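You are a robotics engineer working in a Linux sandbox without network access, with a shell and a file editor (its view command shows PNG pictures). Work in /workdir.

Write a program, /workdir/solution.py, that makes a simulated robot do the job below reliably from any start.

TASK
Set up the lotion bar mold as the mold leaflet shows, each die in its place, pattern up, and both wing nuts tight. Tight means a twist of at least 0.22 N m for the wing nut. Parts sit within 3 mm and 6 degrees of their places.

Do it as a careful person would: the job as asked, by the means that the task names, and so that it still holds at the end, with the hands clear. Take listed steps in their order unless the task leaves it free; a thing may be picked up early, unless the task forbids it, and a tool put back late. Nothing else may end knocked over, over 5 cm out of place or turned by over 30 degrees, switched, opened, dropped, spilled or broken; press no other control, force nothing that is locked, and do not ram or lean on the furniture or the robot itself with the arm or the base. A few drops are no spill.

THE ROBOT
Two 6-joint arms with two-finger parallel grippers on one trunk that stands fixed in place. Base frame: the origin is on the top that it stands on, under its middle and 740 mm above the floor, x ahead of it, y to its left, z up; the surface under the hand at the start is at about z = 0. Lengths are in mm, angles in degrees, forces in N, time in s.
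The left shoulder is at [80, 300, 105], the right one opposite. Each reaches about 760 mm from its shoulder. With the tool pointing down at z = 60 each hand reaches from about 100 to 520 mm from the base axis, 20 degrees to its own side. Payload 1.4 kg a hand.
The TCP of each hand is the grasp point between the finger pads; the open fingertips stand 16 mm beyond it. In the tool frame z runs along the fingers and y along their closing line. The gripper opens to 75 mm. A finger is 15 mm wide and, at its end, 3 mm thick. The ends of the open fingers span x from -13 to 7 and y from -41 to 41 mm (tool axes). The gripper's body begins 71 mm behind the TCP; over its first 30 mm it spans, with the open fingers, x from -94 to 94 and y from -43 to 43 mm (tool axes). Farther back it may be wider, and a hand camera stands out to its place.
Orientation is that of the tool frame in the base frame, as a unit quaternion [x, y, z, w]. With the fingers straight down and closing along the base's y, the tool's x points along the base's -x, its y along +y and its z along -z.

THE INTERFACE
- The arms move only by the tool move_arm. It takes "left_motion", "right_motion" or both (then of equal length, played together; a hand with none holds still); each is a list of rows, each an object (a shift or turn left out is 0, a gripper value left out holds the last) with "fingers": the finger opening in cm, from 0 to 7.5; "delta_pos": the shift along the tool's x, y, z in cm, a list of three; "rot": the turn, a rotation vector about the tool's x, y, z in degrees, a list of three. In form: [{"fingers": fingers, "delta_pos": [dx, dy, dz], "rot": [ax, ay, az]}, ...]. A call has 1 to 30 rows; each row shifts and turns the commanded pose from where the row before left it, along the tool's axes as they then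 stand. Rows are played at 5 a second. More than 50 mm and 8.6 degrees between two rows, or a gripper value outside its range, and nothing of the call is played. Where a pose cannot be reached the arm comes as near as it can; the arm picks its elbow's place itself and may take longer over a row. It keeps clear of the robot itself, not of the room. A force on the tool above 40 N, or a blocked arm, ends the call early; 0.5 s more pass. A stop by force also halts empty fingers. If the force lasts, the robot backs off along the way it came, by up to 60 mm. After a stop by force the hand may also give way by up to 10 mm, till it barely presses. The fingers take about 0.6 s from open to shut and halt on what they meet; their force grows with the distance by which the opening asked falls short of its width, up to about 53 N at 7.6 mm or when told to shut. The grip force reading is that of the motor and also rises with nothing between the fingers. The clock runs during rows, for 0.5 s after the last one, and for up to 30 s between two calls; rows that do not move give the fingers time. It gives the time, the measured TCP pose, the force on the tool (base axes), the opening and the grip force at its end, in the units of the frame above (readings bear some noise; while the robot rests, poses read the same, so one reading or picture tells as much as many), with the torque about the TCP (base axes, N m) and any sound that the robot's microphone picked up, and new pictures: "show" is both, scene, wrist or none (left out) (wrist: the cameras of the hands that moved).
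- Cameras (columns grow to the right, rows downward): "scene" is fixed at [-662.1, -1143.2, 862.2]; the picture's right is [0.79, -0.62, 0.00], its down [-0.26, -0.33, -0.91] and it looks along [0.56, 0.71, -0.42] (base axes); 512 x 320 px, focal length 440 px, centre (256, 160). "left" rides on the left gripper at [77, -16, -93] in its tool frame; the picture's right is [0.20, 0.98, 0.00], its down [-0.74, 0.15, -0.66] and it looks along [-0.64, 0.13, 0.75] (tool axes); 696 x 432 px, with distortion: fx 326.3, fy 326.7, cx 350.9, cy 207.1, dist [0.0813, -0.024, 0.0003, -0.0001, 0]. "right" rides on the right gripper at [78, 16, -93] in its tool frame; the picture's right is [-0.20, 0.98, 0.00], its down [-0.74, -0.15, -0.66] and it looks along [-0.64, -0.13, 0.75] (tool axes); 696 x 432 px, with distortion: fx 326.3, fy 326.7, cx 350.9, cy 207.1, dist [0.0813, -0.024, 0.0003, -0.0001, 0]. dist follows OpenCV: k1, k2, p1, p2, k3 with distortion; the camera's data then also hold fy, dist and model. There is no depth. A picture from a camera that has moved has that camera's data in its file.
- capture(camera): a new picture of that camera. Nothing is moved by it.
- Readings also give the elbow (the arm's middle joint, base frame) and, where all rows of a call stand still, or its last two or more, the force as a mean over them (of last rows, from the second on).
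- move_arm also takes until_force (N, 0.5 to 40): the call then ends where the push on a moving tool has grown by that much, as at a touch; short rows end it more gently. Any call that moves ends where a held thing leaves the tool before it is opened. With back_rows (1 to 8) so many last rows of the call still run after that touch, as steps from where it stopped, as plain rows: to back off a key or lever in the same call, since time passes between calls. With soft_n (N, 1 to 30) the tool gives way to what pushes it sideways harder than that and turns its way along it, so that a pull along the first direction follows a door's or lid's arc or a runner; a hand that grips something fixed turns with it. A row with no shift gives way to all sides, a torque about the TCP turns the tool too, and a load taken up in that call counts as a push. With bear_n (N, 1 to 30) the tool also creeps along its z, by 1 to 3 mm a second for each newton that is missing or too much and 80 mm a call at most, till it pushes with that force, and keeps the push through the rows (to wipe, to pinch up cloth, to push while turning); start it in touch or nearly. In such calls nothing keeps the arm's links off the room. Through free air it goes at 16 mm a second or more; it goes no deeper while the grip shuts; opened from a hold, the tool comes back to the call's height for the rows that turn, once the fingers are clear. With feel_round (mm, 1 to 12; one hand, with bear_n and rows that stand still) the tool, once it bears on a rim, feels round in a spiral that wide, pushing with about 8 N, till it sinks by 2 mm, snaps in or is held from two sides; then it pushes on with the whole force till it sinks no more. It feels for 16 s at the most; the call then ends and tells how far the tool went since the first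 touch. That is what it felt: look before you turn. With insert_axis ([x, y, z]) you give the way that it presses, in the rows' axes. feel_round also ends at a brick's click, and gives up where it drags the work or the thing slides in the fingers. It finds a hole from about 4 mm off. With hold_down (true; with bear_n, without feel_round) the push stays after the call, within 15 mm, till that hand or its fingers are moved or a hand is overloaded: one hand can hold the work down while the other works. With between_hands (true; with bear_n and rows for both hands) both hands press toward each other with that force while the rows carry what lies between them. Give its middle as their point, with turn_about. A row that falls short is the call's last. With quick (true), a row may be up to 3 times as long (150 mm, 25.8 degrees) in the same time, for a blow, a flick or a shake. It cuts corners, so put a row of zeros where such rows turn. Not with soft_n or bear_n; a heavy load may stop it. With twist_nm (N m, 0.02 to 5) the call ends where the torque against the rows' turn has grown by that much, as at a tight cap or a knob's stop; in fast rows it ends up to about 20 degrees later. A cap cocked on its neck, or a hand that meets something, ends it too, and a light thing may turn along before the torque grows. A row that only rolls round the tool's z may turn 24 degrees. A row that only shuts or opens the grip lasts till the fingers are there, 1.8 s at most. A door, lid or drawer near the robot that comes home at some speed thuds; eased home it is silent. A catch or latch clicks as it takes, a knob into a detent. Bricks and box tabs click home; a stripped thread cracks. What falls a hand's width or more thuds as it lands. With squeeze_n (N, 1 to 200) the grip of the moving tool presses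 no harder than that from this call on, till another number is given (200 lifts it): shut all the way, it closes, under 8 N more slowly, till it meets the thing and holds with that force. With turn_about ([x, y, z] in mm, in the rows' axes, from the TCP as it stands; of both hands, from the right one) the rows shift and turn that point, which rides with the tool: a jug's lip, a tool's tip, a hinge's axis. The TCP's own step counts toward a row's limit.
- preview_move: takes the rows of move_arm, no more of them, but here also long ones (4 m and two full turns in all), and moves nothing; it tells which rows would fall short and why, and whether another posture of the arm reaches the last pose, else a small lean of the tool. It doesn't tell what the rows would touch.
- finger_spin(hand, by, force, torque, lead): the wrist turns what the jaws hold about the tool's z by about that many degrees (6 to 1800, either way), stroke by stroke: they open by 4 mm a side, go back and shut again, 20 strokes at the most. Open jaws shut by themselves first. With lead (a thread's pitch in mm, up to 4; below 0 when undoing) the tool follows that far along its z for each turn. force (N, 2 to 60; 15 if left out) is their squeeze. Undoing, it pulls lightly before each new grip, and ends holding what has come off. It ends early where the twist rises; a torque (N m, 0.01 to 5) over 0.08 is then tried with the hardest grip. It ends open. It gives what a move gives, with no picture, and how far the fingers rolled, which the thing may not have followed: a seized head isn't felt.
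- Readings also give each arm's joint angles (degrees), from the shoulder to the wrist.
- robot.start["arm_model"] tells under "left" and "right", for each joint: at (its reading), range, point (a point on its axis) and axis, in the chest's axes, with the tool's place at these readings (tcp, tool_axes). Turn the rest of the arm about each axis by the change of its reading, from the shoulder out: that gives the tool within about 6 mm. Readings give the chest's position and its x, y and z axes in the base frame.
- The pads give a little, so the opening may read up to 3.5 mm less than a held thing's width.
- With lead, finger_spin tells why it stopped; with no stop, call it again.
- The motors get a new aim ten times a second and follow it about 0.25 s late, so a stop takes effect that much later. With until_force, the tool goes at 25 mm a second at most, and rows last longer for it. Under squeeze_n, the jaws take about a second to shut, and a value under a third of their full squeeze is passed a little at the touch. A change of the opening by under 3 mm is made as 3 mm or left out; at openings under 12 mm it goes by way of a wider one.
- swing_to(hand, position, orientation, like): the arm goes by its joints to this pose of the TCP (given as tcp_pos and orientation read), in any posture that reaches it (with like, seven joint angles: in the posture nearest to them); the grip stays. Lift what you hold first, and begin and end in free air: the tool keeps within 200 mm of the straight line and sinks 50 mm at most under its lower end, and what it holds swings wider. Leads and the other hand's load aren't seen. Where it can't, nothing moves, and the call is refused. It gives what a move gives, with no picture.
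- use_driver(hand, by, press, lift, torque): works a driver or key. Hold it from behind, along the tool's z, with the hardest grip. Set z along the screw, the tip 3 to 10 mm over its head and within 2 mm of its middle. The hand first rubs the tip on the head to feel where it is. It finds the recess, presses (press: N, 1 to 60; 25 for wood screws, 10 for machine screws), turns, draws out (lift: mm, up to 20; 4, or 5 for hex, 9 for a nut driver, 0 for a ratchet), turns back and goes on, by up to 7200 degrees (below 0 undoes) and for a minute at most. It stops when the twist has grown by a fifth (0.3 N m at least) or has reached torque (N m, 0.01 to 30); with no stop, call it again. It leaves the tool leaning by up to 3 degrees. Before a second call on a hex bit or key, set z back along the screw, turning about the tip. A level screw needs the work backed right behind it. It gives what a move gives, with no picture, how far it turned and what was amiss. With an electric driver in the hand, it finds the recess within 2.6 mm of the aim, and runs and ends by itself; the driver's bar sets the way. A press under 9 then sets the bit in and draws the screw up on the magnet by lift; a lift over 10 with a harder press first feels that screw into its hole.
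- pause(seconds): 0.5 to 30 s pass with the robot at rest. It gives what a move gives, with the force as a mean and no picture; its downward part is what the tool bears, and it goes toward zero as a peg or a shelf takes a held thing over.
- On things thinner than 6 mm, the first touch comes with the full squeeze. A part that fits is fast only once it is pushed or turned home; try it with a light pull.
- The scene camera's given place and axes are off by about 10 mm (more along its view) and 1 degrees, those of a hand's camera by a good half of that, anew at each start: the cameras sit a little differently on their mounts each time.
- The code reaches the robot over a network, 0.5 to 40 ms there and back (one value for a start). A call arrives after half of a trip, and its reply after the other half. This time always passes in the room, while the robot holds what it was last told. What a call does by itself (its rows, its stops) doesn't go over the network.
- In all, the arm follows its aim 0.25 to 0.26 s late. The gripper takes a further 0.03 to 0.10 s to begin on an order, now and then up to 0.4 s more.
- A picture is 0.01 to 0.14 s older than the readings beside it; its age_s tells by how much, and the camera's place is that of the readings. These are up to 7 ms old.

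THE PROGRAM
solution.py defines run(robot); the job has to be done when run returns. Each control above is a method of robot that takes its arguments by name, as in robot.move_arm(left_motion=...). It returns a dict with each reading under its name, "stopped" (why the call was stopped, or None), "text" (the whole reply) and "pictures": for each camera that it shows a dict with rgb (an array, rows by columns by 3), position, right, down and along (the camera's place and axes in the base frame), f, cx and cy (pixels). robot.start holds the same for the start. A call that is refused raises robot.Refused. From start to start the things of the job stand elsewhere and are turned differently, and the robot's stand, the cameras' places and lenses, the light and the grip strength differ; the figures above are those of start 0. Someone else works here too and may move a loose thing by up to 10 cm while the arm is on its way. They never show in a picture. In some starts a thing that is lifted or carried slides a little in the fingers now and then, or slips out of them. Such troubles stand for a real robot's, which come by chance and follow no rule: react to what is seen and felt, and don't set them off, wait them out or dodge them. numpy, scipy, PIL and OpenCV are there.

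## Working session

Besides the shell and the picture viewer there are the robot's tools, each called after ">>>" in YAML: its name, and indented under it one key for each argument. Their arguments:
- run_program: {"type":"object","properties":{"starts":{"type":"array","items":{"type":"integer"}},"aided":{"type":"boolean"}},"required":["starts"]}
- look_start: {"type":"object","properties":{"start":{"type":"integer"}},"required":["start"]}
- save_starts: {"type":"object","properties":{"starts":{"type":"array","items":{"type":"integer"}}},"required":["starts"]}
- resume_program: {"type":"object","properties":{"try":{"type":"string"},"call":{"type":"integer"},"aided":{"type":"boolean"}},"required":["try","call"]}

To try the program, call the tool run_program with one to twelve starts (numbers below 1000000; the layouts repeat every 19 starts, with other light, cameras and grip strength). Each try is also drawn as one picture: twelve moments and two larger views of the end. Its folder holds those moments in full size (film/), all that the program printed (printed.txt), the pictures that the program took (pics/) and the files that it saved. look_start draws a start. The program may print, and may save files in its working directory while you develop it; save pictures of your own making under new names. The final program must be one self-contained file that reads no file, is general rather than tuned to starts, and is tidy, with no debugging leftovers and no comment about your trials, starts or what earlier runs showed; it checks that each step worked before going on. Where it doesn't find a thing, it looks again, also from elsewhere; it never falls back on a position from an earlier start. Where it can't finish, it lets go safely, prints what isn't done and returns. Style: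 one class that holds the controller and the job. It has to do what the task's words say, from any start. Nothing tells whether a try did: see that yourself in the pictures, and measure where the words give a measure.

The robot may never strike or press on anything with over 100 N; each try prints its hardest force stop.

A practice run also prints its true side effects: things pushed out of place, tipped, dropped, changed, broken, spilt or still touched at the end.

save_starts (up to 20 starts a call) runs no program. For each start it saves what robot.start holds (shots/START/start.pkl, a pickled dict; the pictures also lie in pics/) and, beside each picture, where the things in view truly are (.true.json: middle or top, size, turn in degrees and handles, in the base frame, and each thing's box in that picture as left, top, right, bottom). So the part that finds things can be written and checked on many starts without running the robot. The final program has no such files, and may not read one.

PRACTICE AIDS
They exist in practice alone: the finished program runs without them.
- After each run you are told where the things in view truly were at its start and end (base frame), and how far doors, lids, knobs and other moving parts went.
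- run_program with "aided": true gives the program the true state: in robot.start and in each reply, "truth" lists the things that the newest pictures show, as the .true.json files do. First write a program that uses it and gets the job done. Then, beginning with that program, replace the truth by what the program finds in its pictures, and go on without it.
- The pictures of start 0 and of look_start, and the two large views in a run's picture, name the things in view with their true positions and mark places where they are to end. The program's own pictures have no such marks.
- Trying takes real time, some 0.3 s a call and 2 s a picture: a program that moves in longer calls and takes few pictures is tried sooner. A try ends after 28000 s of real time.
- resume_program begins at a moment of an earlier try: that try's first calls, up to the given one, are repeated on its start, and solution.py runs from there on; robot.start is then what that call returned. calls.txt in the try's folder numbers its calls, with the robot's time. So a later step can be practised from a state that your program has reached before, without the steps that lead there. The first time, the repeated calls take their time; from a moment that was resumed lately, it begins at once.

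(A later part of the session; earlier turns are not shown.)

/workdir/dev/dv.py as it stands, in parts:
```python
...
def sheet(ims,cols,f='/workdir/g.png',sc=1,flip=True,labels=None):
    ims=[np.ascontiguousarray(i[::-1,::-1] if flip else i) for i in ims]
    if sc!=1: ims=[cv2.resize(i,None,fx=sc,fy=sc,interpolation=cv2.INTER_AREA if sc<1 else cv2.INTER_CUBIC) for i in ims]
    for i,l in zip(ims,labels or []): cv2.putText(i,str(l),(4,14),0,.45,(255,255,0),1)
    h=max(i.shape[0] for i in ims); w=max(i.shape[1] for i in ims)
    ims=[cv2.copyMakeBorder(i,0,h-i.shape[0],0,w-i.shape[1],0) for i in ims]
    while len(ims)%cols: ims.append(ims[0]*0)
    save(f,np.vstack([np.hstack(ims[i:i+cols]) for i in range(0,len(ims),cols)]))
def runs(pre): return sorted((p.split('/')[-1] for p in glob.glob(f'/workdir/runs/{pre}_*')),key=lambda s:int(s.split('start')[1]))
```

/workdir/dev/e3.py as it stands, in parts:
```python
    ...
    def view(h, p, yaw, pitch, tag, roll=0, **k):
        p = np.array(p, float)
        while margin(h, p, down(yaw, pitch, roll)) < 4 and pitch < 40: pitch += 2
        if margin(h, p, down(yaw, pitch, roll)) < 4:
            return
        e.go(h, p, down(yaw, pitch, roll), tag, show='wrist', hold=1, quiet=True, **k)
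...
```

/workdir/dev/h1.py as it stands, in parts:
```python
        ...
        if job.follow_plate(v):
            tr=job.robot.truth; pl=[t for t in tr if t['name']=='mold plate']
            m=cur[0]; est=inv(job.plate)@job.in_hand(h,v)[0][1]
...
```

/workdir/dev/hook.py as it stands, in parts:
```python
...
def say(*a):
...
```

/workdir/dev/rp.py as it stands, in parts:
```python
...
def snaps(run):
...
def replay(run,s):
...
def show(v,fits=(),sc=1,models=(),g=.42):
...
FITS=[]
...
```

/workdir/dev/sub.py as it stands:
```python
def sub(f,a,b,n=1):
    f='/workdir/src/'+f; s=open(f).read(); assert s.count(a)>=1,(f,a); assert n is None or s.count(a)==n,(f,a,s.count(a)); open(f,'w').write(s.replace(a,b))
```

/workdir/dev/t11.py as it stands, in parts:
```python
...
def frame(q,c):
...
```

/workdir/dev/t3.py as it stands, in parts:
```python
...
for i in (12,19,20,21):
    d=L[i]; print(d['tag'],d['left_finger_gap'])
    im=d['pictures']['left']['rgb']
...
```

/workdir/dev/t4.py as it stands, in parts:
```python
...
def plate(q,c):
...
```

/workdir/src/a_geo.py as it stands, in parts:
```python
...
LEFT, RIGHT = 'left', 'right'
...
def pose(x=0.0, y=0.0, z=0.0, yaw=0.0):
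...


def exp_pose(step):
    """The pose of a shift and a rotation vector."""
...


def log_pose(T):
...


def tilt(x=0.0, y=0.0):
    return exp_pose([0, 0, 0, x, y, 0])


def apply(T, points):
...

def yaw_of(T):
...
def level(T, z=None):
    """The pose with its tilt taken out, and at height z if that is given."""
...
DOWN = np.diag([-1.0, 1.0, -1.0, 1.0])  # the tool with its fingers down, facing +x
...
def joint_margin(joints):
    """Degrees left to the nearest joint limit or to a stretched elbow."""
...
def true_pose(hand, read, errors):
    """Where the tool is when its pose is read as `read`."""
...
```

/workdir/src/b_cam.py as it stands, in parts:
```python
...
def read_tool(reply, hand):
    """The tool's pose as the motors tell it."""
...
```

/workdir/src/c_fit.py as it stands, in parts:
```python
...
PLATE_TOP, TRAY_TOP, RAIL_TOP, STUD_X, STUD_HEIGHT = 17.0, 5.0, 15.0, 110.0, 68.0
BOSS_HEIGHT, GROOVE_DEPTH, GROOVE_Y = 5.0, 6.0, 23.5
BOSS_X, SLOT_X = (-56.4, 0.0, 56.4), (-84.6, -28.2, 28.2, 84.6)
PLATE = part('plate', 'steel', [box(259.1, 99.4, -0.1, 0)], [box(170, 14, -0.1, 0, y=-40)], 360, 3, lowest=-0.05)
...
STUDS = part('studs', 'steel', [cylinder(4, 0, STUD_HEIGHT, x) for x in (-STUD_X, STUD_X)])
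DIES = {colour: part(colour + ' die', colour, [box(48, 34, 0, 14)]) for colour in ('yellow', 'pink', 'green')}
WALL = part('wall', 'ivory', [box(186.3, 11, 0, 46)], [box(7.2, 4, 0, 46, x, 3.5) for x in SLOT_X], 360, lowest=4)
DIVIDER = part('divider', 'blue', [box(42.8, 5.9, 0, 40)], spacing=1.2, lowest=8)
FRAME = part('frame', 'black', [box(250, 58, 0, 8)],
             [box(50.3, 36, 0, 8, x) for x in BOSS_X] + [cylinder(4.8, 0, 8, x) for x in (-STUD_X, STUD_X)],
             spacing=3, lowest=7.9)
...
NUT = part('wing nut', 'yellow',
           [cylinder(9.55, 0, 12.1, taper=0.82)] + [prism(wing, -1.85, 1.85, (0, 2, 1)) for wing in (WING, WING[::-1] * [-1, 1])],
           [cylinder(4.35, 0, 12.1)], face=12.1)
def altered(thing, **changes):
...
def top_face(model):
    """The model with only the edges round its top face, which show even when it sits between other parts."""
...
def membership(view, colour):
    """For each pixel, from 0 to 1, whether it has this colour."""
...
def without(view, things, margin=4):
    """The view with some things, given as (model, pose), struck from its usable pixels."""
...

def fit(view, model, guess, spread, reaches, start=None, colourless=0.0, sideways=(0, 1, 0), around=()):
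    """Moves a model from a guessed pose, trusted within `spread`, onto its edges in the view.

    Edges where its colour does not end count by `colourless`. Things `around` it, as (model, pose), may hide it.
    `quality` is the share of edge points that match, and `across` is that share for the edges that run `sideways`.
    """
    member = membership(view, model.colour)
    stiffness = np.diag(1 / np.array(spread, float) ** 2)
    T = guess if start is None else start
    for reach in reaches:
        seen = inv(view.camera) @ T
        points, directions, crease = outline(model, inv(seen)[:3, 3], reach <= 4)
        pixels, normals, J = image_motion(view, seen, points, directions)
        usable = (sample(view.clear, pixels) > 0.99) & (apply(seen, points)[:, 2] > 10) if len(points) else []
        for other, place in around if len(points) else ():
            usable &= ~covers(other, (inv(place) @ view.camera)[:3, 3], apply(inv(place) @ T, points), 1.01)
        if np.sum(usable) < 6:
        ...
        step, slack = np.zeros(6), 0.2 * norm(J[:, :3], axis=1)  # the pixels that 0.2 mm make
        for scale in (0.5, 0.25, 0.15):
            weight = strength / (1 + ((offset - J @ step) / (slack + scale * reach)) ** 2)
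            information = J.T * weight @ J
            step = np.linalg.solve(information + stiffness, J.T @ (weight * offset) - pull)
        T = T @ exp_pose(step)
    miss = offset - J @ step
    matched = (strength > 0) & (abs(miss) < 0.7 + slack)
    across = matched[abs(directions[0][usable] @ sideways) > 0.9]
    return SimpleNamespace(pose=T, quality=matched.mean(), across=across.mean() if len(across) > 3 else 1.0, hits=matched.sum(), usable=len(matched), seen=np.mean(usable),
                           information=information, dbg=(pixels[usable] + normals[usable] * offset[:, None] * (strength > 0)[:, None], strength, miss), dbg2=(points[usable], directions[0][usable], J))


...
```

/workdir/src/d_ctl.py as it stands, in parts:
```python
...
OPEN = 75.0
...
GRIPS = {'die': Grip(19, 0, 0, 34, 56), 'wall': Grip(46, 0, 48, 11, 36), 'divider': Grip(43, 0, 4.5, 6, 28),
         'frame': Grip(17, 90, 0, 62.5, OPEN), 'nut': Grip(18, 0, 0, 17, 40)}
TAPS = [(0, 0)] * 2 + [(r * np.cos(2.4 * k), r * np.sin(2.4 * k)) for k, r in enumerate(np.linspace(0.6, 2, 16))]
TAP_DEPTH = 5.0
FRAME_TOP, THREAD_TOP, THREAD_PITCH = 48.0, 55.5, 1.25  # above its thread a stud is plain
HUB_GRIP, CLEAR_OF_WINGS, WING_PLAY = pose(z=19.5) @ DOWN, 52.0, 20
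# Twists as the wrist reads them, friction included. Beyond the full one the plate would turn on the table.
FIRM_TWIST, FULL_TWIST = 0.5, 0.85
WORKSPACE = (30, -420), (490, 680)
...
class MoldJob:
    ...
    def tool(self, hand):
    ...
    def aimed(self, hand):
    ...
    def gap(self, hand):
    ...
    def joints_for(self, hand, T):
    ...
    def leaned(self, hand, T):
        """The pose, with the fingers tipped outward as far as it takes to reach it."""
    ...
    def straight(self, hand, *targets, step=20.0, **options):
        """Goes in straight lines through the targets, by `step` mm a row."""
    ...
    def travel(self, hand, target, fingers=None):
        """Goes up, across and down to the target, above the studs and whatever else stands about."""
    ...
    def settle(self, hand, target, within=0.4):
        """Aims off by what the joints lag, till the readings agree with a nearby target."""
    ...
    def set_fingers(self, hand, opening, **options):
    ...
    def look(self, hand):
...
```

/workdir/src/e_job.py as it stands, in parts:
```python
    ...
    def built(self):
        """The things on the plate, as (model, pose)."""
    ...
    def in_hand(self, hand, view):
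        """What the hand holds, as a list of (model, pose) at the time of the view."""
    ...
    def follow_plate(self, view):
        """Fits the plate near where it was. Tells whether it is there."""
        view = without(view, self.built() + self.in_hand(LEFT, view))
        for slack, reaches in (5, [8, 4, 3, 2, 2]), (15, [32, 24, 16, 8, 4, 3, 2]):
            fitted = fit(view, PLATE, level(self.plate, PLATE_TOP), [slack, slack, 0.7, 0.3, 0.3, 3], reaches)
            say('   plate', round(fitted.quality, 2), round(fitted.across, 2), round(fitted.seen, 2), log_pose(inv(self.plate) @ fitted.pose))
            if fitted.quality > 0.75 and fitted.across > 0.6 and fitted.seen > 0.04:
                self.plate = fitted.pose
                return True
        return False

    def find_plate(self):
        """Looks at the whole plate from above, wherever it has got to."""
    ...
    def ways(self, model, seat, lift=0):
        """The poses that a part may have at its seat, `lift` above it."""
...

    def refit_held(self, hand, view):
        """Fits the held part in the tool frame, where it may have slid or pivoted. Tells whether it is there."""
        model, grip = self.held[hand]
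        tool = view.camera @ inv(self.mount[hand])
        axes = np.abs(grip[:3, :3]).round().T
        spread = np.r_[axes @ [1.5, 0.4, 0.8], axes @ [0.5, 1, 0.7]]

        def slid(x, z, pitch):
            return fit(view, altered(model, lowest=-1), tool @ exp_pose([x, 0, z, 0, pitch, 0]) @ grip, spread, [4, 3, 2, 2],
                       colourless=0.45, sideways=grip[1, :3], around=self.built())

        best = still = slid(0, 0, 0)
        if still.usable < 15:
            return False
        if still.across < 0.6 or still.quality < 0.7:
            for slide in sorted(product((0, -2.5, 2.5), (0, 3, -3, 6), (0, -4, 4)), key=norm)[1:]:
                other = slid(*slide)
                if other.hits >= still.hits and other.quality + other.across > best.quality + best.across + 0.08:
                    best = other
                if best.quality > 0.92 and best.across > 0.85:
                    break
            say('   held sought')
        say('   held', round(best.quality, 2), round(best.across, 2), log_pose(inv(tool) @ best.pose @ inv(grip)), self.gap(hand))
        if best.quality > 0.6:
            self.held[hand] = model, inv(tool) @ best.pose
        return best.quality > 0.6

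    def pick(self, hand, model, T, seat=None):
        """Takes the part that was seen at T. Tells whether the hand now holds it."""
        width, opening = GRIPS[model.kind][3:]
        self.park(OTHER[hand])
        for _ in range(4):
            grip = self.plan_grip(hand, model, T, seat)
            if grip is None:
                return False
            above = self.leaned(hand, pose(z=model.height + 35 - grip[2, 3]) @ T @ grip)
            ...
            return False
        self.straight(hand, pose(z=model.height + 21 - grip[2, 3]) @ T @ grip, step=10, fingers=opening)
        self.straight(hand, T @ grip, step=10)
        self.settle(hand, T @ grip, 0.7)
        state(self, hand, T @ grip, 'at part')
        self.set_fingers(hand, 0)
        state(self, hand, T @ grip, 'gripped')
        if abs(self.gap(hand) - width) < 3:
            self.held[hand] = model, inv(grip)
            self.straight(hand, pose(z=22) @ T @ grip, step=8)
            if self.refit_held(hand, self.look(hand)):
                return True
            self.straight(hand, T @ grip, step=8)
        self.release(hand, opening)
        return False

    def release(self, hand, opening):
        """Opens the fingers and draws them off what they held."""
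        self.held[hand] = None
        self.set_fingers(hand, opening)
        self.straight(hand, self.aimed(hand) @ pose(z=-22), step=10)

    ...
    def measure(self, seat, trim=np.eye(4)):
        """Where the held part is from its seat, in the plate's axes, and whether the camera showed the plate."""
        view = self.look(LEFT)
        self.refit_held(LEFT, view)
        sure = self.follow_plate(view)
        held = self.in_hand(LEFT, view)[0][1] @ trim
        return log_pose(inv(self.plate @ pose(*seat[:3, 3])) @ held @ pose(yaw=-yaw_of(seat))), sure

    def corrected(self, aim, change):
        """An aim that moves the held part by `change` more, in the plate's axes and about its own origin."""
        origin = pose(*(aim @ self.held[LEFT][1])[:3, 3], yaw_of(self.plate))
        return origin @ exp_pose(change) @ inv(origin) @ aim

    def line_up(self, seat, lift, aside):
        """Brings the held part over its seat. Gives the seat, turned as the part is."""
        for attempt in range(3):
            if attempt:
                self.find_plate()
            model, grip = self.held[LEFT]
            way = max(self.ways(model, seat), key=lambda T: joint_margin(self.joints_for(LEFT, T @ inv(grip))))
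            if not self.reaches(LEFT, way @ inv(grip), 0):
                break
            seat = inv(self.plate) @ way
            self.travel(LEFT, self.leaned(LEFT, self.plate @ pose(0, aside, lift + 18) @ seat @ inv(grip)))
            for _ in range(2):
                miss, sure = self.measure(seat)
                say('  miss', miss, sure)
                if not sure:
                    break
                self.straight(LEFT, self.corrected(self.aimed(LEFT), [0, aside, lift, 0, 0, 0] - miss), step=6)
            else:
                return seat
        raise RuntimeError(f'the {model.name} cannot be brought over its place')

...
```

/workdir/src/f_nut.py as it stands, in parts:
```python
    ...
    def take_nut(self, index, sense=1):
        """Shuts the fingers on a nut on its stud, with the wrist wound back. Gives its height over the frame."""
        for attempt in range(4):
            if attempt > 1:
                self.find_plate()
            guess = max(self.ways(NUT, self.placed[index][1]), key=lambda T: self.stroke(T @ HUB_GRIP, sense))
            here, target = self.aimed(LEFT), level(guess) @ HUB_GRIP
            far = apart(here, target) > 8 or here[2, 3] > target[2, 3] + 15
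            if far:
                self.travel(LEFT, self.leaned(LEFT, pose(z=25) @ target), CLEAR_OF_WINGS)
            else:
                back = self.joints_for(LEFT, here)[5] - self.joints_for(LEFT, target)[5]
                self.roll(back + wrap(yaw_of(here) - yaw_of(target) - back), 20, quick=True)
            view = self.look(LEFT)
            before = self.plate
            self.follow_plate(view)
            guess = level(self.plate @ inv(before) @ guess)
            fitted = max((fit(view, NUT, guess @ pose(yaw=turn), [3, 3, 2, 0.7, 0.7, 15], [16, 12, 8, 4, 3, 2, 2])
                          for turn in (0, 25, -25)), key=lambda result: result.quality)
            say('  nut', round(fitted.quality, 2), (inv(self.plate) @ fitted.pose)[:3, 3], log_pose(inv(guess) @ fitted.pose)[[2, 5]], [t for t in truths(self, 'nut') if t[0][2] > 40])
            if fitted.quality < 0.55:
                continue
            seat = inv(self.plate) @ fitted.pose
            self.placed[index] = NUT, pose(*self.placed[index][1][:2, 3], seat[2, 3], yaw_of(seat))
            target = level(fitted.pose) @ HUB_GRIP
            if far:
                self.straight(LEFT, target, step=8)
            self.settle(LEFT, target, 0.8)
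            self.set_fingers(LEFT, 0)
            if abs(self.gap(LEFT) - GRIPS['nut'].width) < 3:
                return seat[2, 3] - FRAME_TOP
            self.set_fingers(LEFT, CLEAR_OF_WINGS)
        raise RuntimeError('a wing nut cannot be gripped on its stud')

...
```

```bash
cd /workdir/dev && cat > e1.py <<'EOF'
from sub import sub
sub('a_geo.py', '''def tilt(x=0.0, y=0.0):''', '''def adjoint(T):
    """Turns a small step in the axes of T into the same step in the axes that T is given in."""
    R = T[:3, :3]
    return np.block([[R, np.radians(np.cross(T[:3, 3], R.T).T)], [np.zeros((3, 3)), R]])


def tilt(x=0.0, y=0.0):''')
sub('c_fit.py', '''colourless=0.0, sideways=(0, 1, 0), around=()):
    """Moves a model from a guessed pose, trusted within `spread`, onto its edges in the view.

    Edges where its colour does not end count by `colourless`. Things `around` it, as (model, pose), may hide it.
    `quality` is the share of edge points that match, and `across` is that share for the edges that run `sideways`.
    """
    member = membership(view, model.colour)
    stiffness = np.diag(1 / np.array(spread, float) ** 2)
''', '''colourless=0.0, axes=np.eye(4), around=()):
    """Moves a model from a guessed pose onto its edges in the view.

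    The guess is trusted within `spread` along and about `axes`, a pose in the model's frame. Edges where its colour
    does not end count by `colourless`. Things `around` it, as (model, pose), may hide it. `quality` is the share
    of edge points that match, and `across` is that share for the edges that run along the y of the axes.
    """
    member = membership(view, model.colour)
    scaled = adjoint(inv(axes)) / np.array(spread, float)[:, None]
    stiffness = scaled.T @ scaled
''')
sub('c_fit.py', '''abs(directions[0][usable] @ sideways) > 0.9''', '''abs(directions[0][usable] @ axes[:3, 1]) > 0.9''')
s = open('/workdir/src/e_job.py').read()
a, b = s.index('    def refit_held('), s.index('    def pick(')
s = s[:a] + '''    def refit_held(self, hand, view, fresh=False):
        """Fits the held part in the tool frame. Tells whether it is there.

        In a fresh grip it may be off to any side; later it can only slide down or pivot between the pads.
        """
        model, grip = self.held[hand]
        pads = view.camera @ inv(self.mount[hand]) @ PADS
        spread = [1.5, 0.4, 0.8, 0.5, 1, 0.7] if fresh else [0.3, 0.3, 1.5, 0.4, 1.5, 0.5]

        def slid(x, z, pitch):
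            return fit(view, altered(model, lowest=model.lowest if fresh else -1), pads @ exp_pose([x, 0, z, 0, pitch, 0]) @ inv(PADS) @ grip,
                       spread, [4, 3, 2, 2], colourless=0.45, axes=inv(grip) @ PADS, around=self.built())

        best = still = slid(0, 0, 0)
        if still.usable < 15:
            return False
        if still.across < 0.6 or still.quality < 0.7:
            slides = product((0, -2.5, 2.5, -5, 5), [0], (0, -4, 4)) if fresh else product([0], (0, 2.5, -2.5, 5, 8), (0, -4, 4))
            for slide in sorted(slides, key=norm)[1:]:
                other = slid(*slide)
                if other.hits >= still.hits and other.quality + other.across > best.quality + best.across + 0.08:
                    best = other
                if best.quality > 0.92 and best.across > 0.85:
                    break
            say('   held sought')
        say('   held', 'fresh' * fresh, round(best.quality, 2), round(best.across, 2), log_pose(inv(pads) @ best.pose @ inv(grip) @ PADS), self.gap(hand))
        if best.quality > 0.6:
            self.held[hand] = model, PADS @ inv(pads) @ best.pose
        return best.quality > 0.6

''' + s[b:]
open('/workdir/src/e_job.py', 'w').write(s)
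sub('d_ctl.py', '''TAPS = [''', '''PADS = pose(z=9)  # where the fingers touch a part, in the tool frame
TAPS = [''')
EOF
python3 e1.py && cat > h3.py <<'EOF'
# recovery of simulated slides, and drift along logged sequences
from rp import *
import rp,time; rp.say=lambda *a:None
rng=np.random.default_rng(1); R={}
for run in runs('033')[:7:2]:
    cnt=0
    for s in snaps(run):
        n,h,d=s
        if not d['held'][h]: cnt=0; continue
        cnt+=1
        if cnt!=3 or h!=LEFT: continue
        job,h,v=replay(run,s)
        job.refit_held(h,v,True)
        for _ in range(2): job.refit_held(h,v)
        m,g=job.held[h]
        for k in range(3):
            sl=[rng.normal()*.3,0,rng.uniform(2,7),0,rng.uniform(-6,6),0]
            job.held[h]=m,PADS@inv(exp_pose(sl))@inv(PADS)@g; job.refit_held(h,v); job.refit_held(h,v)
            e=log_pose(inv(g)@job.held[h][1]); e=np.r_[g[:3,:3]@e[:3],g[:3,:3]@e[3:]]
            R.setdefault(m.kind,[]).append(e[[0,2,4]])
for k,r in R.items(): r=abs(np.array(r)); print(k,len(r),'median',np.median(r,0),'p90',np.percentile(r,90,axis=0),'max',r.max(0))
EOF
python3 h3.py
```

```text
die 39 median [0.22 0.29 0.17] p90 [0.44 0.7  0.44] max [1.01 2.2  8.55]
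wall 18 median [0.1  0.72 0.11] p90 [0.27 1.54 0.36] max [1.47 4.27 2.21]
divider 36 median [0.36 0.76 0.31] p90 [1.74 2.51 2.66] max [2.61 3.53 4.9 ]
frame 6 median [0. 0. 0.] p90 [0.01 0.01 0.01] max [0.01 0.01 0.02]
nut 12 median [0.25 0.38 0.58] p90 [0.59 0.53 1.09] max [0.62 0.65 2.13]
```

```bash
cd /workdir/dev && cat > l1.py <<'EOF'
from rp import *
import rp; rp.say=lambda *a:None
for run in ['033_start25','033_start26','033_start24']:
    line=[];last=None
    for n,h,d in snaps(run):
        if h!=LEFT or not d['held'][h] or len(d['placed'])>5: continue
        m,g=d['held'][h]; t=true_pose(h,read_tool(d['reply'],h),d['errors'][h]); a=true_pose(h,d['aim'][h],d['errors'][h])
        P=inv(d['plate'])@t@g
        if abs(P[1,3])>40: continue
        if last!=len(d['placed']): print(' '.join(line)); line=[m.kind[:3]]; last=len(d['placed'])
        line.append(f"[z{P[2,3]:.1f} lag{t[2,3]-a[2,3]:.1f} F{d['reply']['left_contact_force'][2]:.0f}]")
    print(' '.join(line))
EOF
python3 l1.py | cut -c1-330
```

```text
die [z3.7 lag-1.1 F-1] [z26.1 lag0.1 F2] [z7.5 lag-0.7 F1] [z3.5 lag4.0 F15] [z9.1 lag-0.1 F0] [z-0.7 lag0.2 F3] [z-0.8 lag1.9 F6]
die [z3.3 lag-2.1 F-2] [z25.6 lag-0.4 F1] [z7.3 lag-1.4 F-2] [z3.6 lag3.0 F14] [z8.8 lag-1.2 F0] [z-0.7 lag-0.7 F5] [z-1.2 lag1.7 F14]
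die [z2.8 lag-2.7 F-2] [z25.2 lag-0.8 F1] [z6.9 lag-2.3 F0] [z3.4 lag1.9 F11] [z10.2 lag-2.1 F1] [z3.7 lag1.6 F13] [z0.9 lag-2.1 F1] [z-1.0 lag1.1 F12]
wal [z19.0 lag-2.2 F0] [z2.5 lag-3.1 F-1] [z-4.6 lag-2.0 F3] [z4.1 lag-4.3 F-1] [z-0.9 lag-2.5 F3] [z-3.0 lag-1.9 F6] [z-6.0 lag4.7 F25] [z-7.3 lag5.1 F25] [z-6.0 lag8.7 F34] [z95.8 lag-3.5 F-0] [z18.0 lag-3.1 F0] [z3.7 lag-2.2 F3] [z-1.3 lag2.2 F16] [z2.3 lag-3.8 F1] [z-0.3 lag-3.2 F1] [z-4.9 lag-3.1 F5] [z-7.6 lag1.4 F18]
wal [z17.2 lag-3.7 F0] [z3.5 lag-3.4 F-1] [z-2.1 lag0.4 F13] [z3.9 lag-3.3 F-0] [z-1.7 lag-3.4 F1] [z-6.7 lag-4.3 F2] [z-8.1 lag1.8 F21]
div [z0.5 lag-5.1 F-1] [z56.7 lag-4.3 F0] [z43.9 lag-3.6 F-0] [z42.8 lag-3.8 F1] [z36.0 lag-3.1 F-1] [z-0.7 lag1.3 F13]

die [z5.3 lag0.1 F0] [z27.5 lag1.5 F1] [z8.6 lag1.2 F2] [z3.7 lag5.5 F13] [z9.4 lag1.3 F0] [z3.9 lag5.4 F12] [z2.4 lag5.5 F12] [z3.9 lag5.4 F16] [z2.2 lag1.5 F3] [z0.2 lag2.4 F9]
die [z27.7 lag1.7 F1] [z7.4 lag0.8 F0] [z3.5 lag4.7 F17] [z9.0 lag-0.3 F1] [z0.4 lag-0.2 F1] [z-0.2 lag1.6 F7]
die [z2.6 lag-2.4 F-1] [z26.2 lag0.2 F0] [z7.2 lag-1.2 F-1] [z5.1 lag4.6 F14] [z9.1 lag-1.6 F-0] [z1.7 lag-1.1 F1] [z1.2 lag1.9 F10]
wal [z19.5 lag-1.3 F2] [z2.6 lag-1.4 F1] [z-3.6 lag1.0 F9] [z5.8 lag-1.5 F-1] [z-1.2 lag-2.2 F0] [z0.4 lag-2.3 F7] [z-4.8 lag4.4 F25] [z-4.7 lag5.7 F30] [z2.7 lag0.0 F15] [z87.7 lag-5.5 F-3] [z16.5 lag-4.6 F0] [z5.2 lag-2.9 F9] [z-2.1 lag1.3 F26] [z5.4 lag-3.7 F8] [z-0.9 lag-5.6 F0] [z-4.9 lag-5.3 F6] [z-6.6 lag0.3 F21]
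wal [z15.7 lag-5.3 F1] [z2.9 lag-5.3 F2] [z-1.1 lag-1.0 F15] [z3.4 lag-6.1 F1] [z-0.7 lag-6.5 F1] [z-5.1 lag-7.1 F-0] [z-7.4 lag0.9 F22]
div [z-3.7 lag-6.6 F-1] [z55.1 lag-5.9 F1] [z42.6 lag-6.6 F2] [z43.5 lag-6.3 F0] [z36.1 lag-5.7 F2] [z-1.0 lag0.9 F17]

die [z2.9 lag-2.1 F-1] [z26.3 lag0.3 F0] [z6.9 lag-0.5 F1] [z2.5 lag3.5 F12] [z8.7 lag-0.2 F0] [z-0.4 lag0.6 F1] [z-1.4 lag1.9 F7]
die [z2.8 lag-2.4 F-1] [z26.4 lag0.4 F1] [z7.4 lag0.2 F1] [z2.4 lag3.6 F13] [z8.8 lag-0.1 F-0] [z-1.3 lag-0.0 F-0] [z-1.5 lag1.7 F4]
die [z2.5 lag-2.0 F-3] [z26.7 lag0.7 F0] [z6.4 lag-0.7 F1] [z3.0 lag3.6 F13] [z9.1 lag-0.1 F2] [z-0.4 lag0.5 F1] [z-1.0 lag1.8 F8]
wal [z21.2 lag0.2 F0] [z2.9 lag0.3 F-1] [z-3.7 lag3.3 F10] [z3.3 lag0.9 F0] [z-2.8 lag1.3 F2] [z-7.3 lag0.7 F8] [z-7.9 lag3.6 F12] [z-7.7 lag5.5 F18] [z-8.4 lag7.1 F20]
wal [z21.3 lag0.1 F1] [z2.4 lag-0.0 F0] [z-1.8 lag4.4 F17] [z2.9 lag-1.2 F0] [z-0.7 lag-0.7 F0] [z-5.4 lag-1.5 F1] [z-6.4 lag2.4 F13]
div [z2.3 lag-2.7 F-1] [z58.2 lag-2.8 F1] [z43.1 lag-2.7 F0] [z42.9 lag-2.6 F1] [z36.1 lag-1.2 F1] [z-0.6 lag1.6 F12]
```

```bash
cd /workdir/dev && cat > w1.py <<'EOF'
from rp import *
import rp; rp.say=lambda *a:None
def leaning(seat,angle):
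    hinge=pose(0,-5.5); return seat@hinge@tilt(x=angle)@inv(hinge)
out=[]
for run in ['033_start21','033_start26','033_start24','033_start23']:
    for s in snaps(run):
        n,h,d=s
        if h!=LEFT or d['held'][h] or not 4<=len(d['placed'])<9 or d['reply']['left_finger_gap']<70: continue
        t=inv(d['plate'])@true_pose(h,read_tool(d['reply'],h),d['errors'][h])
        if abs(t[1,3])>30 or abs(t[0,3])>100 or t[2,3]>90: continue
        job,h,v=replay(run,s); job.follow_plate(v)
        P=[pose(*t['centre'][:2],17,t['yaw']) for t in job.robot.truth if t['name']=='mold plate'][0]
        tr={np.sign(apply(inv(P),t['centre'])[1]):t['tilt'] for t in job.robot.truth if 'wall' in t['name'] and 'tray' not in t['name']}
        for m,seat in job.placed:
            if m is WALL:
                r=[fit(v,top_face(WALL),job.plate@leaning(seat,a),[1,1,1,2,.3,.5],[6,4,3,2]) for a in (0,7,14)]
                print(run[-2:],n,np.sign(seat[1,3]),'truth',tr.get(np.sign(seat[1,3])),[(round(float(x.quality),2),round(float(abs(apply(inv(job.plate)@x.pose,[0,0,46])[1])),1)) for x in r],round(r[0].seen,2))
EOF
python3 w1.py
```

```text
21 432 -1.0 truth 0 [(0.94, 24.4), (0.45, 29.7), (0.41, 34.3)] 0.43
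21 630 -1.0 truth 0 [(0.99, 24.0), (0.99, 24.0), (0.36, 34.6)] 0.86
21 630 1.0 truth 13 [(0.15, 25.5), (0.53, 31.9), (0.92, 32.0)] 1.0
21 692 -1.0 truth 0 [(1.0, 24.1), (0.11, 30.7), (0.41, 34.3)] 0.68
21 692 1.0 truth 12 [(0.14, 25.6), (0.89, 32.2), (0.89, 32.2)] 1.0
21 758 -1.0 truth 0 [(1.0, 24.3), (0.08, 30.5), (0.41, 34.5)] 0.72
21 758 1.0 truth 12 [(0.42, 21.7), (0.78, 32.2), (0.78, 32.2)] 1.0
21 799 -1.0 truth 0 [(1.0, 24.4), (0.11, 30.8), (0.4, 34.9)] 0.89
21 799 1.0 truth 12 [(0.45, 21.5), (0.85, 32.1), (0.83, 32.0)] 0.87
26 370 -1.0 truth 13 [(0.14, 23.5), (0.95, 30.7), (0.09, 35.2)] 0.33
26 430 -1.0 truth 12 [(0.41, 21.6), (0.11, 30.3), (0.91, 31.7)] 0.84
26 430 1.0 truth 0 [(1.0, 24.2), (0.1, 28.3), (0.37, 33.6)] 0.84
26 503 -1.0 truth 12 [(0.08, 23.6), (0.83, 32.1), (0.83, 32.0)] 0.91
26 503 1.0 truth 0 [(0.97, 23.8), (0.08, 30.3), (0.38, 34.6)] 0.66
26 564 -1.0 truth 12 [(0.11, 23.4), (0.86, 32.1), (0.86, 32.1)] 1.0
26 564 1.0 truth 0 [(0.95, 23.7), (0.1, 30.2), (0.37, 34.3)] 0.59
26 625 -1.0 truth 12 [(0.12, 22.5), (0.59, 32.1), (0.95, 32.1)] 1.0
26 625 1.0 truth 0 [(0.99, 24.0), (0.99, 24.0), (0.36, 34.2)] 0.82
24 331 -1.0 truth 0 [(0.96, 24.0), (0.57, 30.2), (0.37, 34.1)] 0.42
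24 388 -1.0 truth 0 [(0.97, 24.1), (0.98, 24.0), (0.37, 33.9)] 0.87
24 388 1.0 truth 0 [(0.91, 23.1), (0.06, 27.8), (0.15, 35.3)] 1.0
24 447 -1.0 truth 0 [(1.0, 24.0), (0.1, 30.8), (0.4, 34.4)] 0.72
24 447 1.0 truth 0 [(0.9, 23.4), (0.06, 27.7), (0.15, 35.3)] 1.0
24 509 -1.0 truth 0 [(0.97, 24.2), (0.08, 30.3), (0.42, 34.0)] 0.74
24 509 1.0 truth 0 [(0.84, 23.8), (0.04, 28.6), (0.14, 36.1)] 1.0
24 567 -1.0 truth 0 [(0.99, 24.5), (0.99, 24.4), (0.38, 34.4)] 0.91
24 567 1.0 truth 0 [(0.9, 23.2), (0.02, 28.5), (0.2, 36.4)] 0.87
23 332 -1.0 truth 0 [(1.0, 23.8), (1.0, 23.7), (0.46, 33.6)] 0.68
23 386 -1.0 truth 0 [(0.9, 23.1), (0.02, 28.4), (0.33, 34.5)] 0.82
23 386 1.0 truth 0 [(1.0, 23.9), (0.09, 29.1), (0.38, 33.2)] 0.82
23 445 -1.0 truth 0 [(0.86, 23.7), (0.02, 28.4), (0.27, 34.7)] 0.95
23 445 1.0 truth 0 [(0.99, 23.7), (0.08, 29.9), (0.42, 33.7)] 0.7
23 509 -1.0 truth 0 [(0.94, 23.9), (0.05, 28.4), (0.37, 33.7)] 1.0
23 509 1.0 truth 0 [(1.0, 23.5), (0.1, 30.2), (0.43, 34.2)] 0.62
23 569 -1.0 truth 0 [(0.98, 23.4), (0.06, 28.7), (0.41, 35.5)] 0.91
23 569 1.0 truth 0 [(1.0, 24.0), (0.12, 29.9), (0.37, 34.1)] 0.83
```

```bash
cd /workdir/dev && cat > e2.py <<'EOF'
from sub import sub
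f='/workdir/src/e_job.py'; s=open(f).read()
a=s.index('    def line_up(')
s=s[:a]+'''    def lag(self):
        """How far the left tool is above its aim: it sags in free air, and is held up by what it presses on."""
        return self.tool(LEFT)[2, 3] - self.aimed(LEFT)[2, 3]

    def line_up(self, seat, hover):
        """Brings the held part to `hover` from its seat. Gives the seat, turned as the part is."""
        for attempt in range(3):
            if attempt:
                self.find_plate()
            model, grip = self.held[LEFT]
            way = max(self.ways(model, seat), key=lambda T: joint_margin(self.joints_for(LEFT, T @ inv(grip))))
            if not self.reaches(LEFT, way @ inv(grip), 0):
                break
            seat = inv(self.plate) @ way
            self.travel(LEFT, self.leaned(LEFT, self.plate @ pose(*hover) @ pose(z=18) @ seat @ inv(grip)))
            for _ in range(2):
                miss, sure = self.measure(seat)
                say('  miss', miss, sure)
                if not sure:
                    break
                self.straight(LEFT, self.corrected(self.aimed(LEFT), [*hover, 0, 0, 0] - miss), step=6)
            else:
                return seat
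        raise RuntimeError(f'the {model.name} cannot be brought over its place')

    def touch_rim(self, seat, rim):
        """Rests the held part on the rim beside its seat. That tells its distance better than the camera does.

        Gives the step from the part's pose as it is seen to its true one.
        """
        model, hover, free = self.held[LEFT][0], self.aimed(LEFT), self.lag()
        self.straight(LEFT, pose(z=-9) @ hover, step=3)
        view = self.look(LEFT)
        self.refit_held(LEFT, view)
        sure = self.follow_plate(view) and self.lag() > free + 2
        seen = self.in_hand(LEFT, view)[0][1]
        resting = self.plate @ level(inv(self.plate) @ seen, seat[2, 3] + rim)
        trim = inv(seen) @ fit(view, altered(model, lowest=-1), resting, [4, 4, 0.02, 1, 12 / model.radius, 2], [6, 4, 3, 2],
                               colourless=0.45, around=self.built()).pose
        say('  trim', log_pose(trim), self.reply['left_contact_force'][2], round(self.lag() - free, 1), sure)
        self.straight(LEFT, pose(z=4) @ hover, pose(z=1) @ hover, step=6)
        return trim if sure and norm(trim[:3, 3]) < 7 else np.eye(4)

    def tap_in(self, seat, goal, trim):
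        """Taps the held part on a ledge, aiming at a goal that lies below it, till it passes. Gives its miss."""
        model = self.held[LEFT][0]
        aim = self.corrected(self.aimed(LEFT), goal - self.measure(seat, trim)[0])
        depth = (aim @ self.held[LEFT][1])[2, 3]
        underside = apply(pose(yaw=yaw_of(seat)), model.corners * [1, 1, 0])
        wanted = apply(exp_pose(goal), underside)[:, 2]
        leading = underside[wanted < wanted.min() + 1]
        for dx, dy in TAPS:
            self.straight(LEFT, pose(z=9) @ aim, aim, step=3)
            miss = self.measure(seat, trim)[0]
            left = apply(exp_pose(miss), leading)[:, 2].max() - wanted.min()
            say('  tap', np.array([dx, dy]), miss - goal, round(left, 1), self.reply['left_contact_force'][2])
            if left < TAP_DEPTH - 2:
                return miss
            self.straight(LEFT, pose(z=9) @ aim)
            aim = self.corrected(aim, (goal + [dx, dy, 0, 0, 0, 0] - miss) * [0.8, 0.8, 0, 0.6, 0.6, 0.8])
            aim[2, 3] += depth - (aim @ self.held[LEFT][1])[2, 3]
        raise RuntimeError(f'the {model.name} does not go into its place')

    def insert(self, model, seat, ledges, aside):
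        """Takes the held part past the ledges over its seat, pushes it home and lets go."""
        seat = self.line_up(seat, (*aside, ledges[0] + 3))
        free = self.lag()
        trim = self.touch_rim(seat, ledges[0]) if any(aside) else np.eye(4)
        # A wall goes in with the end under the camera first, and is slid against the end of its groove.
        near = np.sign(self.tool(LEFT)[:3, 0] @ self.plate[:3, 0])
        slant = np.array([-4 * near, 0, 4.9, 0, 3 * near, 0]) * (model is WALL)
        for ledge in ledges:
            miss = self.tap_in(seat, slant + [0, 0, ledge - TAP_DEPTH, 0, 0, 0], trim)
        if model is WALL:
            slid = self.corrected(self.aimed(LEFT), [3.5 * near - miss[0], 0, 0, 0, 0, 0])
            self.straight(LEFT, slid, self.corrected(slid, -slant * [0, 0, 1, 0, 1, 0]), step=1.5)
            miss = self.measure(seat, trim)[0]
            say('  slid', miss, self.reply['left_contact_force'])
        for push in (miss[2] + 3, 6, 9):
            self.straight(LEFT, pose(z=self.lag() - free - push) @ self.aimed(LEFT), step=5)
            miss = self.measure(seat, trim)[0]
            say('  home', miss, self.reply['left_contact_force'], round(self.lag() - free, 1))
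            if miss[2] < 1.5:
                break
        if miss[2] > min(ledges[-1] / 2, 5):
            raise RuntimeError(f'the {model.name} sticks on its way in')
        self.straight(LEFT, pose(z=-free - 0.5) @ self.tool(LEFT))
        self.release(LEFT, GRIPS[model.kind].width + 8)
        return seat

    def wall_lean(self, view, seat):
        """The side to which a wall leans in its groove, along its own y: -1, 1 or else 0."""
        wall = self.plate @ seat
        best = max((fit(view, top_face(WALL), wall @ tilt(x=angle), [1, 1, 1, 2, 0.3, 0.5], [6, 4, 3, 2])
                    for angle in (0, 6, 11, -6, -11)), key=lambda result: result.quality)
        off = apply(inv(wall) @ best.pose, [0, 0, WALL.height])[1]
        say('   lean', round(best.quality, 2), round(off, 1))
        return np.sign(off) if best.quality > 0.65 and abs(off) > 4 else 0

    def stand_wall_up(self, seat, side):
        """Nudges a leaning wall upright with the shut fingers."""
        pushes = [[way @ pose(0, side * y, WALL.height + 8, turn) @ DOWN for y in (23, 8)]
                  for way in self.ways(WALL, seat) for turn in (0, 180)]
        start, end = max(pushes, key=lambda push: joint_margin(self.joints_for(LEFT, push[0])))
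        self.travel(LEFT, pose(z=15) @ start, 0)
        self.settle(LEFT, pose(z=15) @ start, 0.7)
        there = pose(z=-15) @ self.aimed(LEFT)
        self.straight(LEFT, there, end @ inv(start) @ there, there, step=3)

    def is_seated(self, model, seat):
        """Looks whether the part that was just let go of sits in its place, and sets right any wall that leans."""
        station, things = self.aimed(LEFT), self.placed + [(model, seat)]
        walls = [place for other, place in things if other is WALL and model in (WALL, DIVIDER)]
        self.set_fingers(LEFT, OPEN)
        for _ in range(4):
            view = self.look(LEFT)
            self.follow_plate(without(view, [(model, self.plate @ seat)]))
            leaning = [(wall, side) for wall in walls if (side := self.wall_lean(view, wall))]
            if not leaning:
                break
            say('LEANING', self.robot.n)
            self.stand_wall_up(*leaning[0])
            self.travel(LEFT, station, OPEN)
        fitted = fit(view, top_face(model), self.plate @ seat, [1, 1, 3, 1, 1, 1], [12, 8, 4, 3, 2, 2])
        miss = log_pose(inv(self.plate @ seat) @ fitted.pose)
        say('  seated', round(fitted.quality, 2), round(fitted.seen, 2), miss)
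        return not leaning and fitted.quality > 0.5 and self.is_home(model, miss)

    @staticmethod
    def is_home(model, miss):
        """Whether a part with this miss from its seat is down in it."""
        return norm(miss[:2]) < 2.5 and apply(exp_pose(miss), model.corners * [1, 1, 0])[:, 2].max() < 3

    def steps(self, colours):
        """The parts in the leaflet's order: model, seat, heights of the ledges over it, and where the rim is felt."""
        return ([(DIES[colour], pose(x), [BOSS_HEIGHT], (0, 3)) for colour, x in zip(colours, BOSS_X)]
                + [(WALL, pose(0, side * GROOVE_Y, -GROOVE_DEPTH, 90 + 90 * side), [GROOVE_DEPTH], (0, 3 * side)) for side in (-1, 1)]
                + [(DIVIDER, pose(x, yaw=90), [DIVIDER.height], (-6 * np.sign(x), 0)) for x in SLOT_X]
                + [(FRAME, pose(z=DIVIDER.height), [STUD_HEIGHT - DIVIDER.height, FRAME.height], (0, 0))]
                + [(NUT, pose(x, 0, THREAD_TOP, 90), [STUD_HEIGHT - THREAD_TOP], (0, 0)) for x in (-STUD_X, STUD_X)])
'''
open(f,'w').write(s)
sub('e_job.py','''        view = without(view, self.built() + self.in_hand(LEFT, view))
        for slack, reaches in (5, [8, 4, 3, 2, 2]), (15, [32, 24, 16, 8, 4, 3, 2]):
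            fitted = fit(view, PLATE, level(self.plate, PLATE_TOP), [slack, slack, 0.7, 0.3, 0.3, 3], reaches)
            say('   plate', round(fitted.quality, 2), round(fitted.across, 2), round(fitted.seen, 2), log_pose(inv(self.plate) @ fitted.pose))
            if fitted.quality > 0.75 and fitted.across > 0.6 and fitted.seen > 0.04:
                self.plate = fitted.pose
                return True
        return False
''','''        held = self.in_hand(LEFT, view)
        bare = without(view, self.built() + held)
        # Once the frame is on, it hides most of the plate and stands in for it.
        model, seat = next(((model, seat) for model, seat in self.placed if model is FRAME), (PLATE, np.eye(4)))
        view = without(view, [thing for thing in self.built() if thing[0] in (STUDS, NUT)] + held) if model is FRAME else bare
        for slack, reaches in (5, [8, 4, 3, 2, 2]), (15, [32, 24, 16, 8, 4, 3, 2]):
            fitted = fit(view, model, level(self.plate, PLATE_TOP) @ seat, [slack, slack, 0.7, 0.3, 0.3, 3], reaches)
            say('   plate', round(fitted.quality, 2), round(fitted.across, 2), round(fitted.seen, 2), log_pose(inv(self.plate @ seat) @ fitted.pose))
            if fitted.quality > 0.72 and fitted.across > 0.55 and fitted.seen > 0.04:
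                self.plate = fitted.pose @ inv(seat)
                if model is FRAME:
                    self.plate = fit(bare, PLATE, self.plate, [0.5, 0.5, 0.3, 0.2, 0.2, 0.3], [3, 2, 2]).pose
                return True
        return False
''')
sub('e_job.py','''            self.held[hand] = model, inv(grip)
            self.straight(hand, pose(z=22) @ T @ grip, step=8)''','''            self.held[hand] = model, inv(grip)
            self.refit_held(hand, self.look(hand), fresh=True)
            self.straight(hand, pose(z=22) @ T @ grip, step=8)''')
sub('e_job.py','''self.aimed(hand) @ pose(z=-22), step=10)''','''self.aimed(hand) @ pose(z=-26), step=10)''')
sub('f_nut.py','''        for attempt in range(4):
            if attempt > 1:''','''        for attempt in range(6):
            if attempt > 2:''')
sub('f_nut.py','''            if fitted.quality < 0.55:''','''            if fitted.quality < 0.45:''')
sub('f_nut.py','''            target = level(fitted.pose) @ HUB_GRIP
''','''            target = level(fitted.pose) @ HUB_GRIP
            if not self.reaches(LEFT, target, 3):
                continue
''')
sub('f_nut.py','''> 9:''','''> 7:''')
sub('d_ctl.py','0.5, 0.85','0.5, 0.8')
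EOF
python3 e2.py && cat > p1.py <<'EOF'
from rp import *
import rp; L=[]; rp.say=lambda *a:L.append(a)
for run in ['033_start21','033_start23','033_start24','033_start25','033_start26']:
    R=[]
    for s in snaps(run):
        n,h,d=s
        if h!=LEFT or len(d['placed'])<10: continue
        t=inv(d['plate'])@true_pose(h,read_tool(d['reply'],h),d['errors'][h])
        if abs(t[1,3])>60 or abs(t[0,3])>130: continue
        job,h,v=replay(run,s); L.clear(); ok=job.follow_plate(v); a=[x for x in L if x[0]=='   plate']
        P=job.plate; st=apply(P,[np.sign(t[0,3])*110,0,68])
        fr=fit(without(v,job.in_hand(h,v)+[x for x in job.built() if x[0] is NUT]),STUDS,P,[2,2,.3,.1,.1,.1],[6,4,3,2])
        R.append([ok,len(a),*a[-1][1:4],bool(d['held'][h]),fr.quality,*(inv(P)@fr.pose)[:2,3]])
    R=np.array(R,float); print(run,len(R),'ok',R[:,0].sum(),'second',(R[:,1]>1).sum(),'q',np.percentile(R[:,2],[0,10,50]),'across',np.percentile(R[:,3],[0,10,50]),'seen',R[:,4].min())
EOF
python3 p1.py
```

```text
033_start21 45 ok 40.0 second 5 q [0.6  0.8  0.87] across [0.11 0.59 0.85] seen 0.19
033_start23 64 ok 58.0 second 6 q [0.34 0.73 0.84] across [0.15 0.58 0.73] seen 0.19
033_start24 45 ok 37.0 second 9 q [0.28 0.46 0.82] across [0.19 0.57 0.78] seen 0.22
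033_start25 50 ok 47.0 second 5 q [0.   0.76 0.86] across [0.   0.58 0.79] seen 0.1
033_start26 55 ok 36.0 second 20 q [0.04 0.32 0.8 ] across [0.   0.41 0.64] seen 0.18
```

```bash
cd /workdir/dev && cat > p2.py <<'EOF'
from rp import *
import rp; L=[]; rp.say=lambda *a:L.append(a)
ims=[];lab=[]
for run in ['033_start21','033_start24','033_start26']:
    k=0
    for s in snaps(run):
        n,h,d=s
        if h!=LEFT or len(d['placed'])<10: continue
        t=inv(d['plate'])@true_pose(h,read_tool(d['reply'],h),d['errors'][h])
        if abs(t[1,3])>60 or abs(t[0,3])>130: continue
        job,h,v=replay(run,s); L.clear(); FITS.clear(); ok=job.follow_plate(v)
        if not ok:
            k+=1; print(run,n,[np.round(x[1:4],2) for x in L],L[0][4])
            if k%4==1 and len(ims)<6: ims.append(show(v,FITS[:1],g=.35)); lab.append(f'{run} {n}')
sheet(ims,2,labels=lab)
EOF
python3 p2.py | cut -c1-170
```

```text
033_start21 916 [array([0.64, 0.59, 0.42]), array([0.63, 0.59, 0.43])] [ 0.32  0.58  0.47 -0.04  0.17  0.11]
033_start21 924 [array([0.6 , 0.69, 0.45]), array([0.6 , 0.69, 0.45])] [ 1.34  0.96  0.31 -0.04  0.01  0.  ]
033_start21 1156 [array([0.72, 0.38, 0.47]), array([0.74, 0.44, 0.46])] [ 2.01  0.75  1.12  0.13  0.5  -0.45]
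033_start21 1176 [array([0.79, 0.52, 0.24]), array([0.79, 0.52, 0.24])] [ 2.    0.56  0.72 -0.09 -0.03  0.28]
033_start21 1193 [array([0.88, 0.55, 0.22]), array([0.78, 0.11, 0.21])] [-2.16  0.14  0.36 -0.06 -0.09 -0.2 ]
033_start24 780 [array([0.55, 0.47, 0.64]), array([0.51, 0.33, 0.61])] [ 2.87  0.93 -0.4  -0.1   0.2  -0.25]
033_start24 784 [array([0.69, 0.7 , 0.58]), array([0.33, 0.28, 0.61])] [-0.64  0.74  0.34  0.55 -0.17  0.16]
033_start24 786 [array([0.71, 0.78, 0.55]), array([0.3 , 0.19, 0.57])] [-0.86  0.11  0.31  0.5  -0.14  0.17]
033_start24 788 [array([0.67, 0.68, 0.5 ]), array([0.42, 0.56, 0.5 ])] [-0.93  0.68 -0.65  0.58 -0.12  0.15]
033_start24 793 [array([0.68, 0.68, 0.6 ]), array([0.37, 0.29, 0.59])] [-1.93  0.15  0.43  0.54 -0.11 -0.06]
033_start24 815 [array([0.7 , 0.83, 0.23]), array([0.71, 0.89, 0.23])] [-0.54  0.9   0.3  -0.1  -0.1  -0.44]
033_start24 971 [array([0.69, 0.81, 0.59]), array([0.69, 0.81, 0.59])] [-0.63 -0.01 -0.69  0.01  0.16 -0.14]
033_start24 980 [array([0.7 , 0.92, 0.35]), array([0.28, 0.62, 0.33])] [ 1.02  0.59  0.08  0.03 -0.04  0.26]
033_start26 744 [array([0.79, 0.5 , 0.57]), array([0.79, 0.5 , 0.57])] [-0.48 -0.04  0.12  0.48  0.14 -0.45]
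033_start26 863 [array([0.72, 0.6 , 0.35]), array([0.69, 0.56, 0.35])] [ 1.38  0.37  1.33 -0.09 -0.18  0.66]
033_start26 871 [array([0.71, 0.54, 0.35]), array([0.72, 0.54, 0.35])] [ 0.33  1.56  0.37 -0.27  0.1  -0.18]
033_start26 890 [array([0.76, 0.45, 0.33]), array([0.8 , 0.5 , 0.33])] [ 1.67  1.32  0.36 -0.28  0.28 -0.12]
033_start26 897 [array([0.76, 0.45, 0.26]), array([0.76, 0.45, 0.26])] [ 1.17  0.75  0.53 -0.32  0.23  0.13]
033_start26 904 [array([0.8 , 0.48, 0.26]), array([0.8 , 0.48, 0.26])] [ 0.41  1.73 -0.15 -0.25  0.22  0.04]
033_start26 932 [array([0.8 , 0.52, 0.24]), array([0.8 , 0.52, 0.24])] [ 1.23  0.84 -0.49 -0.19  0.13  0.02]
033_start26 943 [array([0.79, 0.48, 0.25]), array([0.79, 0.48, 0.25])] [ 1.14  0.59 -0.28 -0.16  0.13 -0.29]
033_start26 955 [array([0.75, 0.31, 0.29]), array([0.75, 0.31, 0.29])] [ 1.08 -1.78 -0.35 -0.06 -0.08 -0.6 ]
033_start26 972 [array([0.63, 0.9 , 0.19]), array([0.37, 0.8 , 0.23])] [ 1.8  -1.75 -0.13 -0.05  0.12 -0.78]
033_start26 974 [array([0.58, 1.  , 0.19]), array([0.41, 0.77, 0.23])] [-0.69  2.59 -1.12 -0.   -0.04  0.88]
033_start26 980 [array([0.67, 1.  , 0.21]), array([0.25, 0.42, 0.2 ])] [ 0.8  -2.31  0.22  0.16 -0.12 -1.09]
033_start26 1032 [array([0.72, 1.  , 0.21]), array([0.71, 1.  , 0.21])] [ 0.37  0.1   0.14 -0.01 -0.12 -0.83]
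033_start26 1051 [array([0.68, 0.94, 0.28]), array([0.27, 0.41, 0.24])] [ 1.17  0.29 -0.32 -0.05 -0.02 -0.02]
033_start26 1060 [array([0.19, 0.56, 0.57]), array([0.71, 0.55, 0.62])] [ 4.27  0.47 -0.66  0.05  0.15 -0.02]
033_start26 1068 [array([0.06, 0.  , 0.22]), array([0.04, 0.  , 0.22])] [ 0.    0.93 -0.01 -0.01  0.   -0.29]
033_start26 1071 [array([0.09, 0.03, 0.67]), array([0.29, 0.03, 0.67])] [ 5.22 -6.22  0.02  0.    0.09 13.13]
033_start26 1075 [array([0.04, 0.01, 0.73]), array([0.09, 0.11, 0.84])] [ 0.07 -0.27  0.01 -0.01 -0.01 -1.66]
033_start26 1079 [array([0.07, 0.02, 0.81]), array([0.06, 0.01, 0.82])] [ 0.33 -0.08 -0.03  0.   -0.01 -1.66]
```

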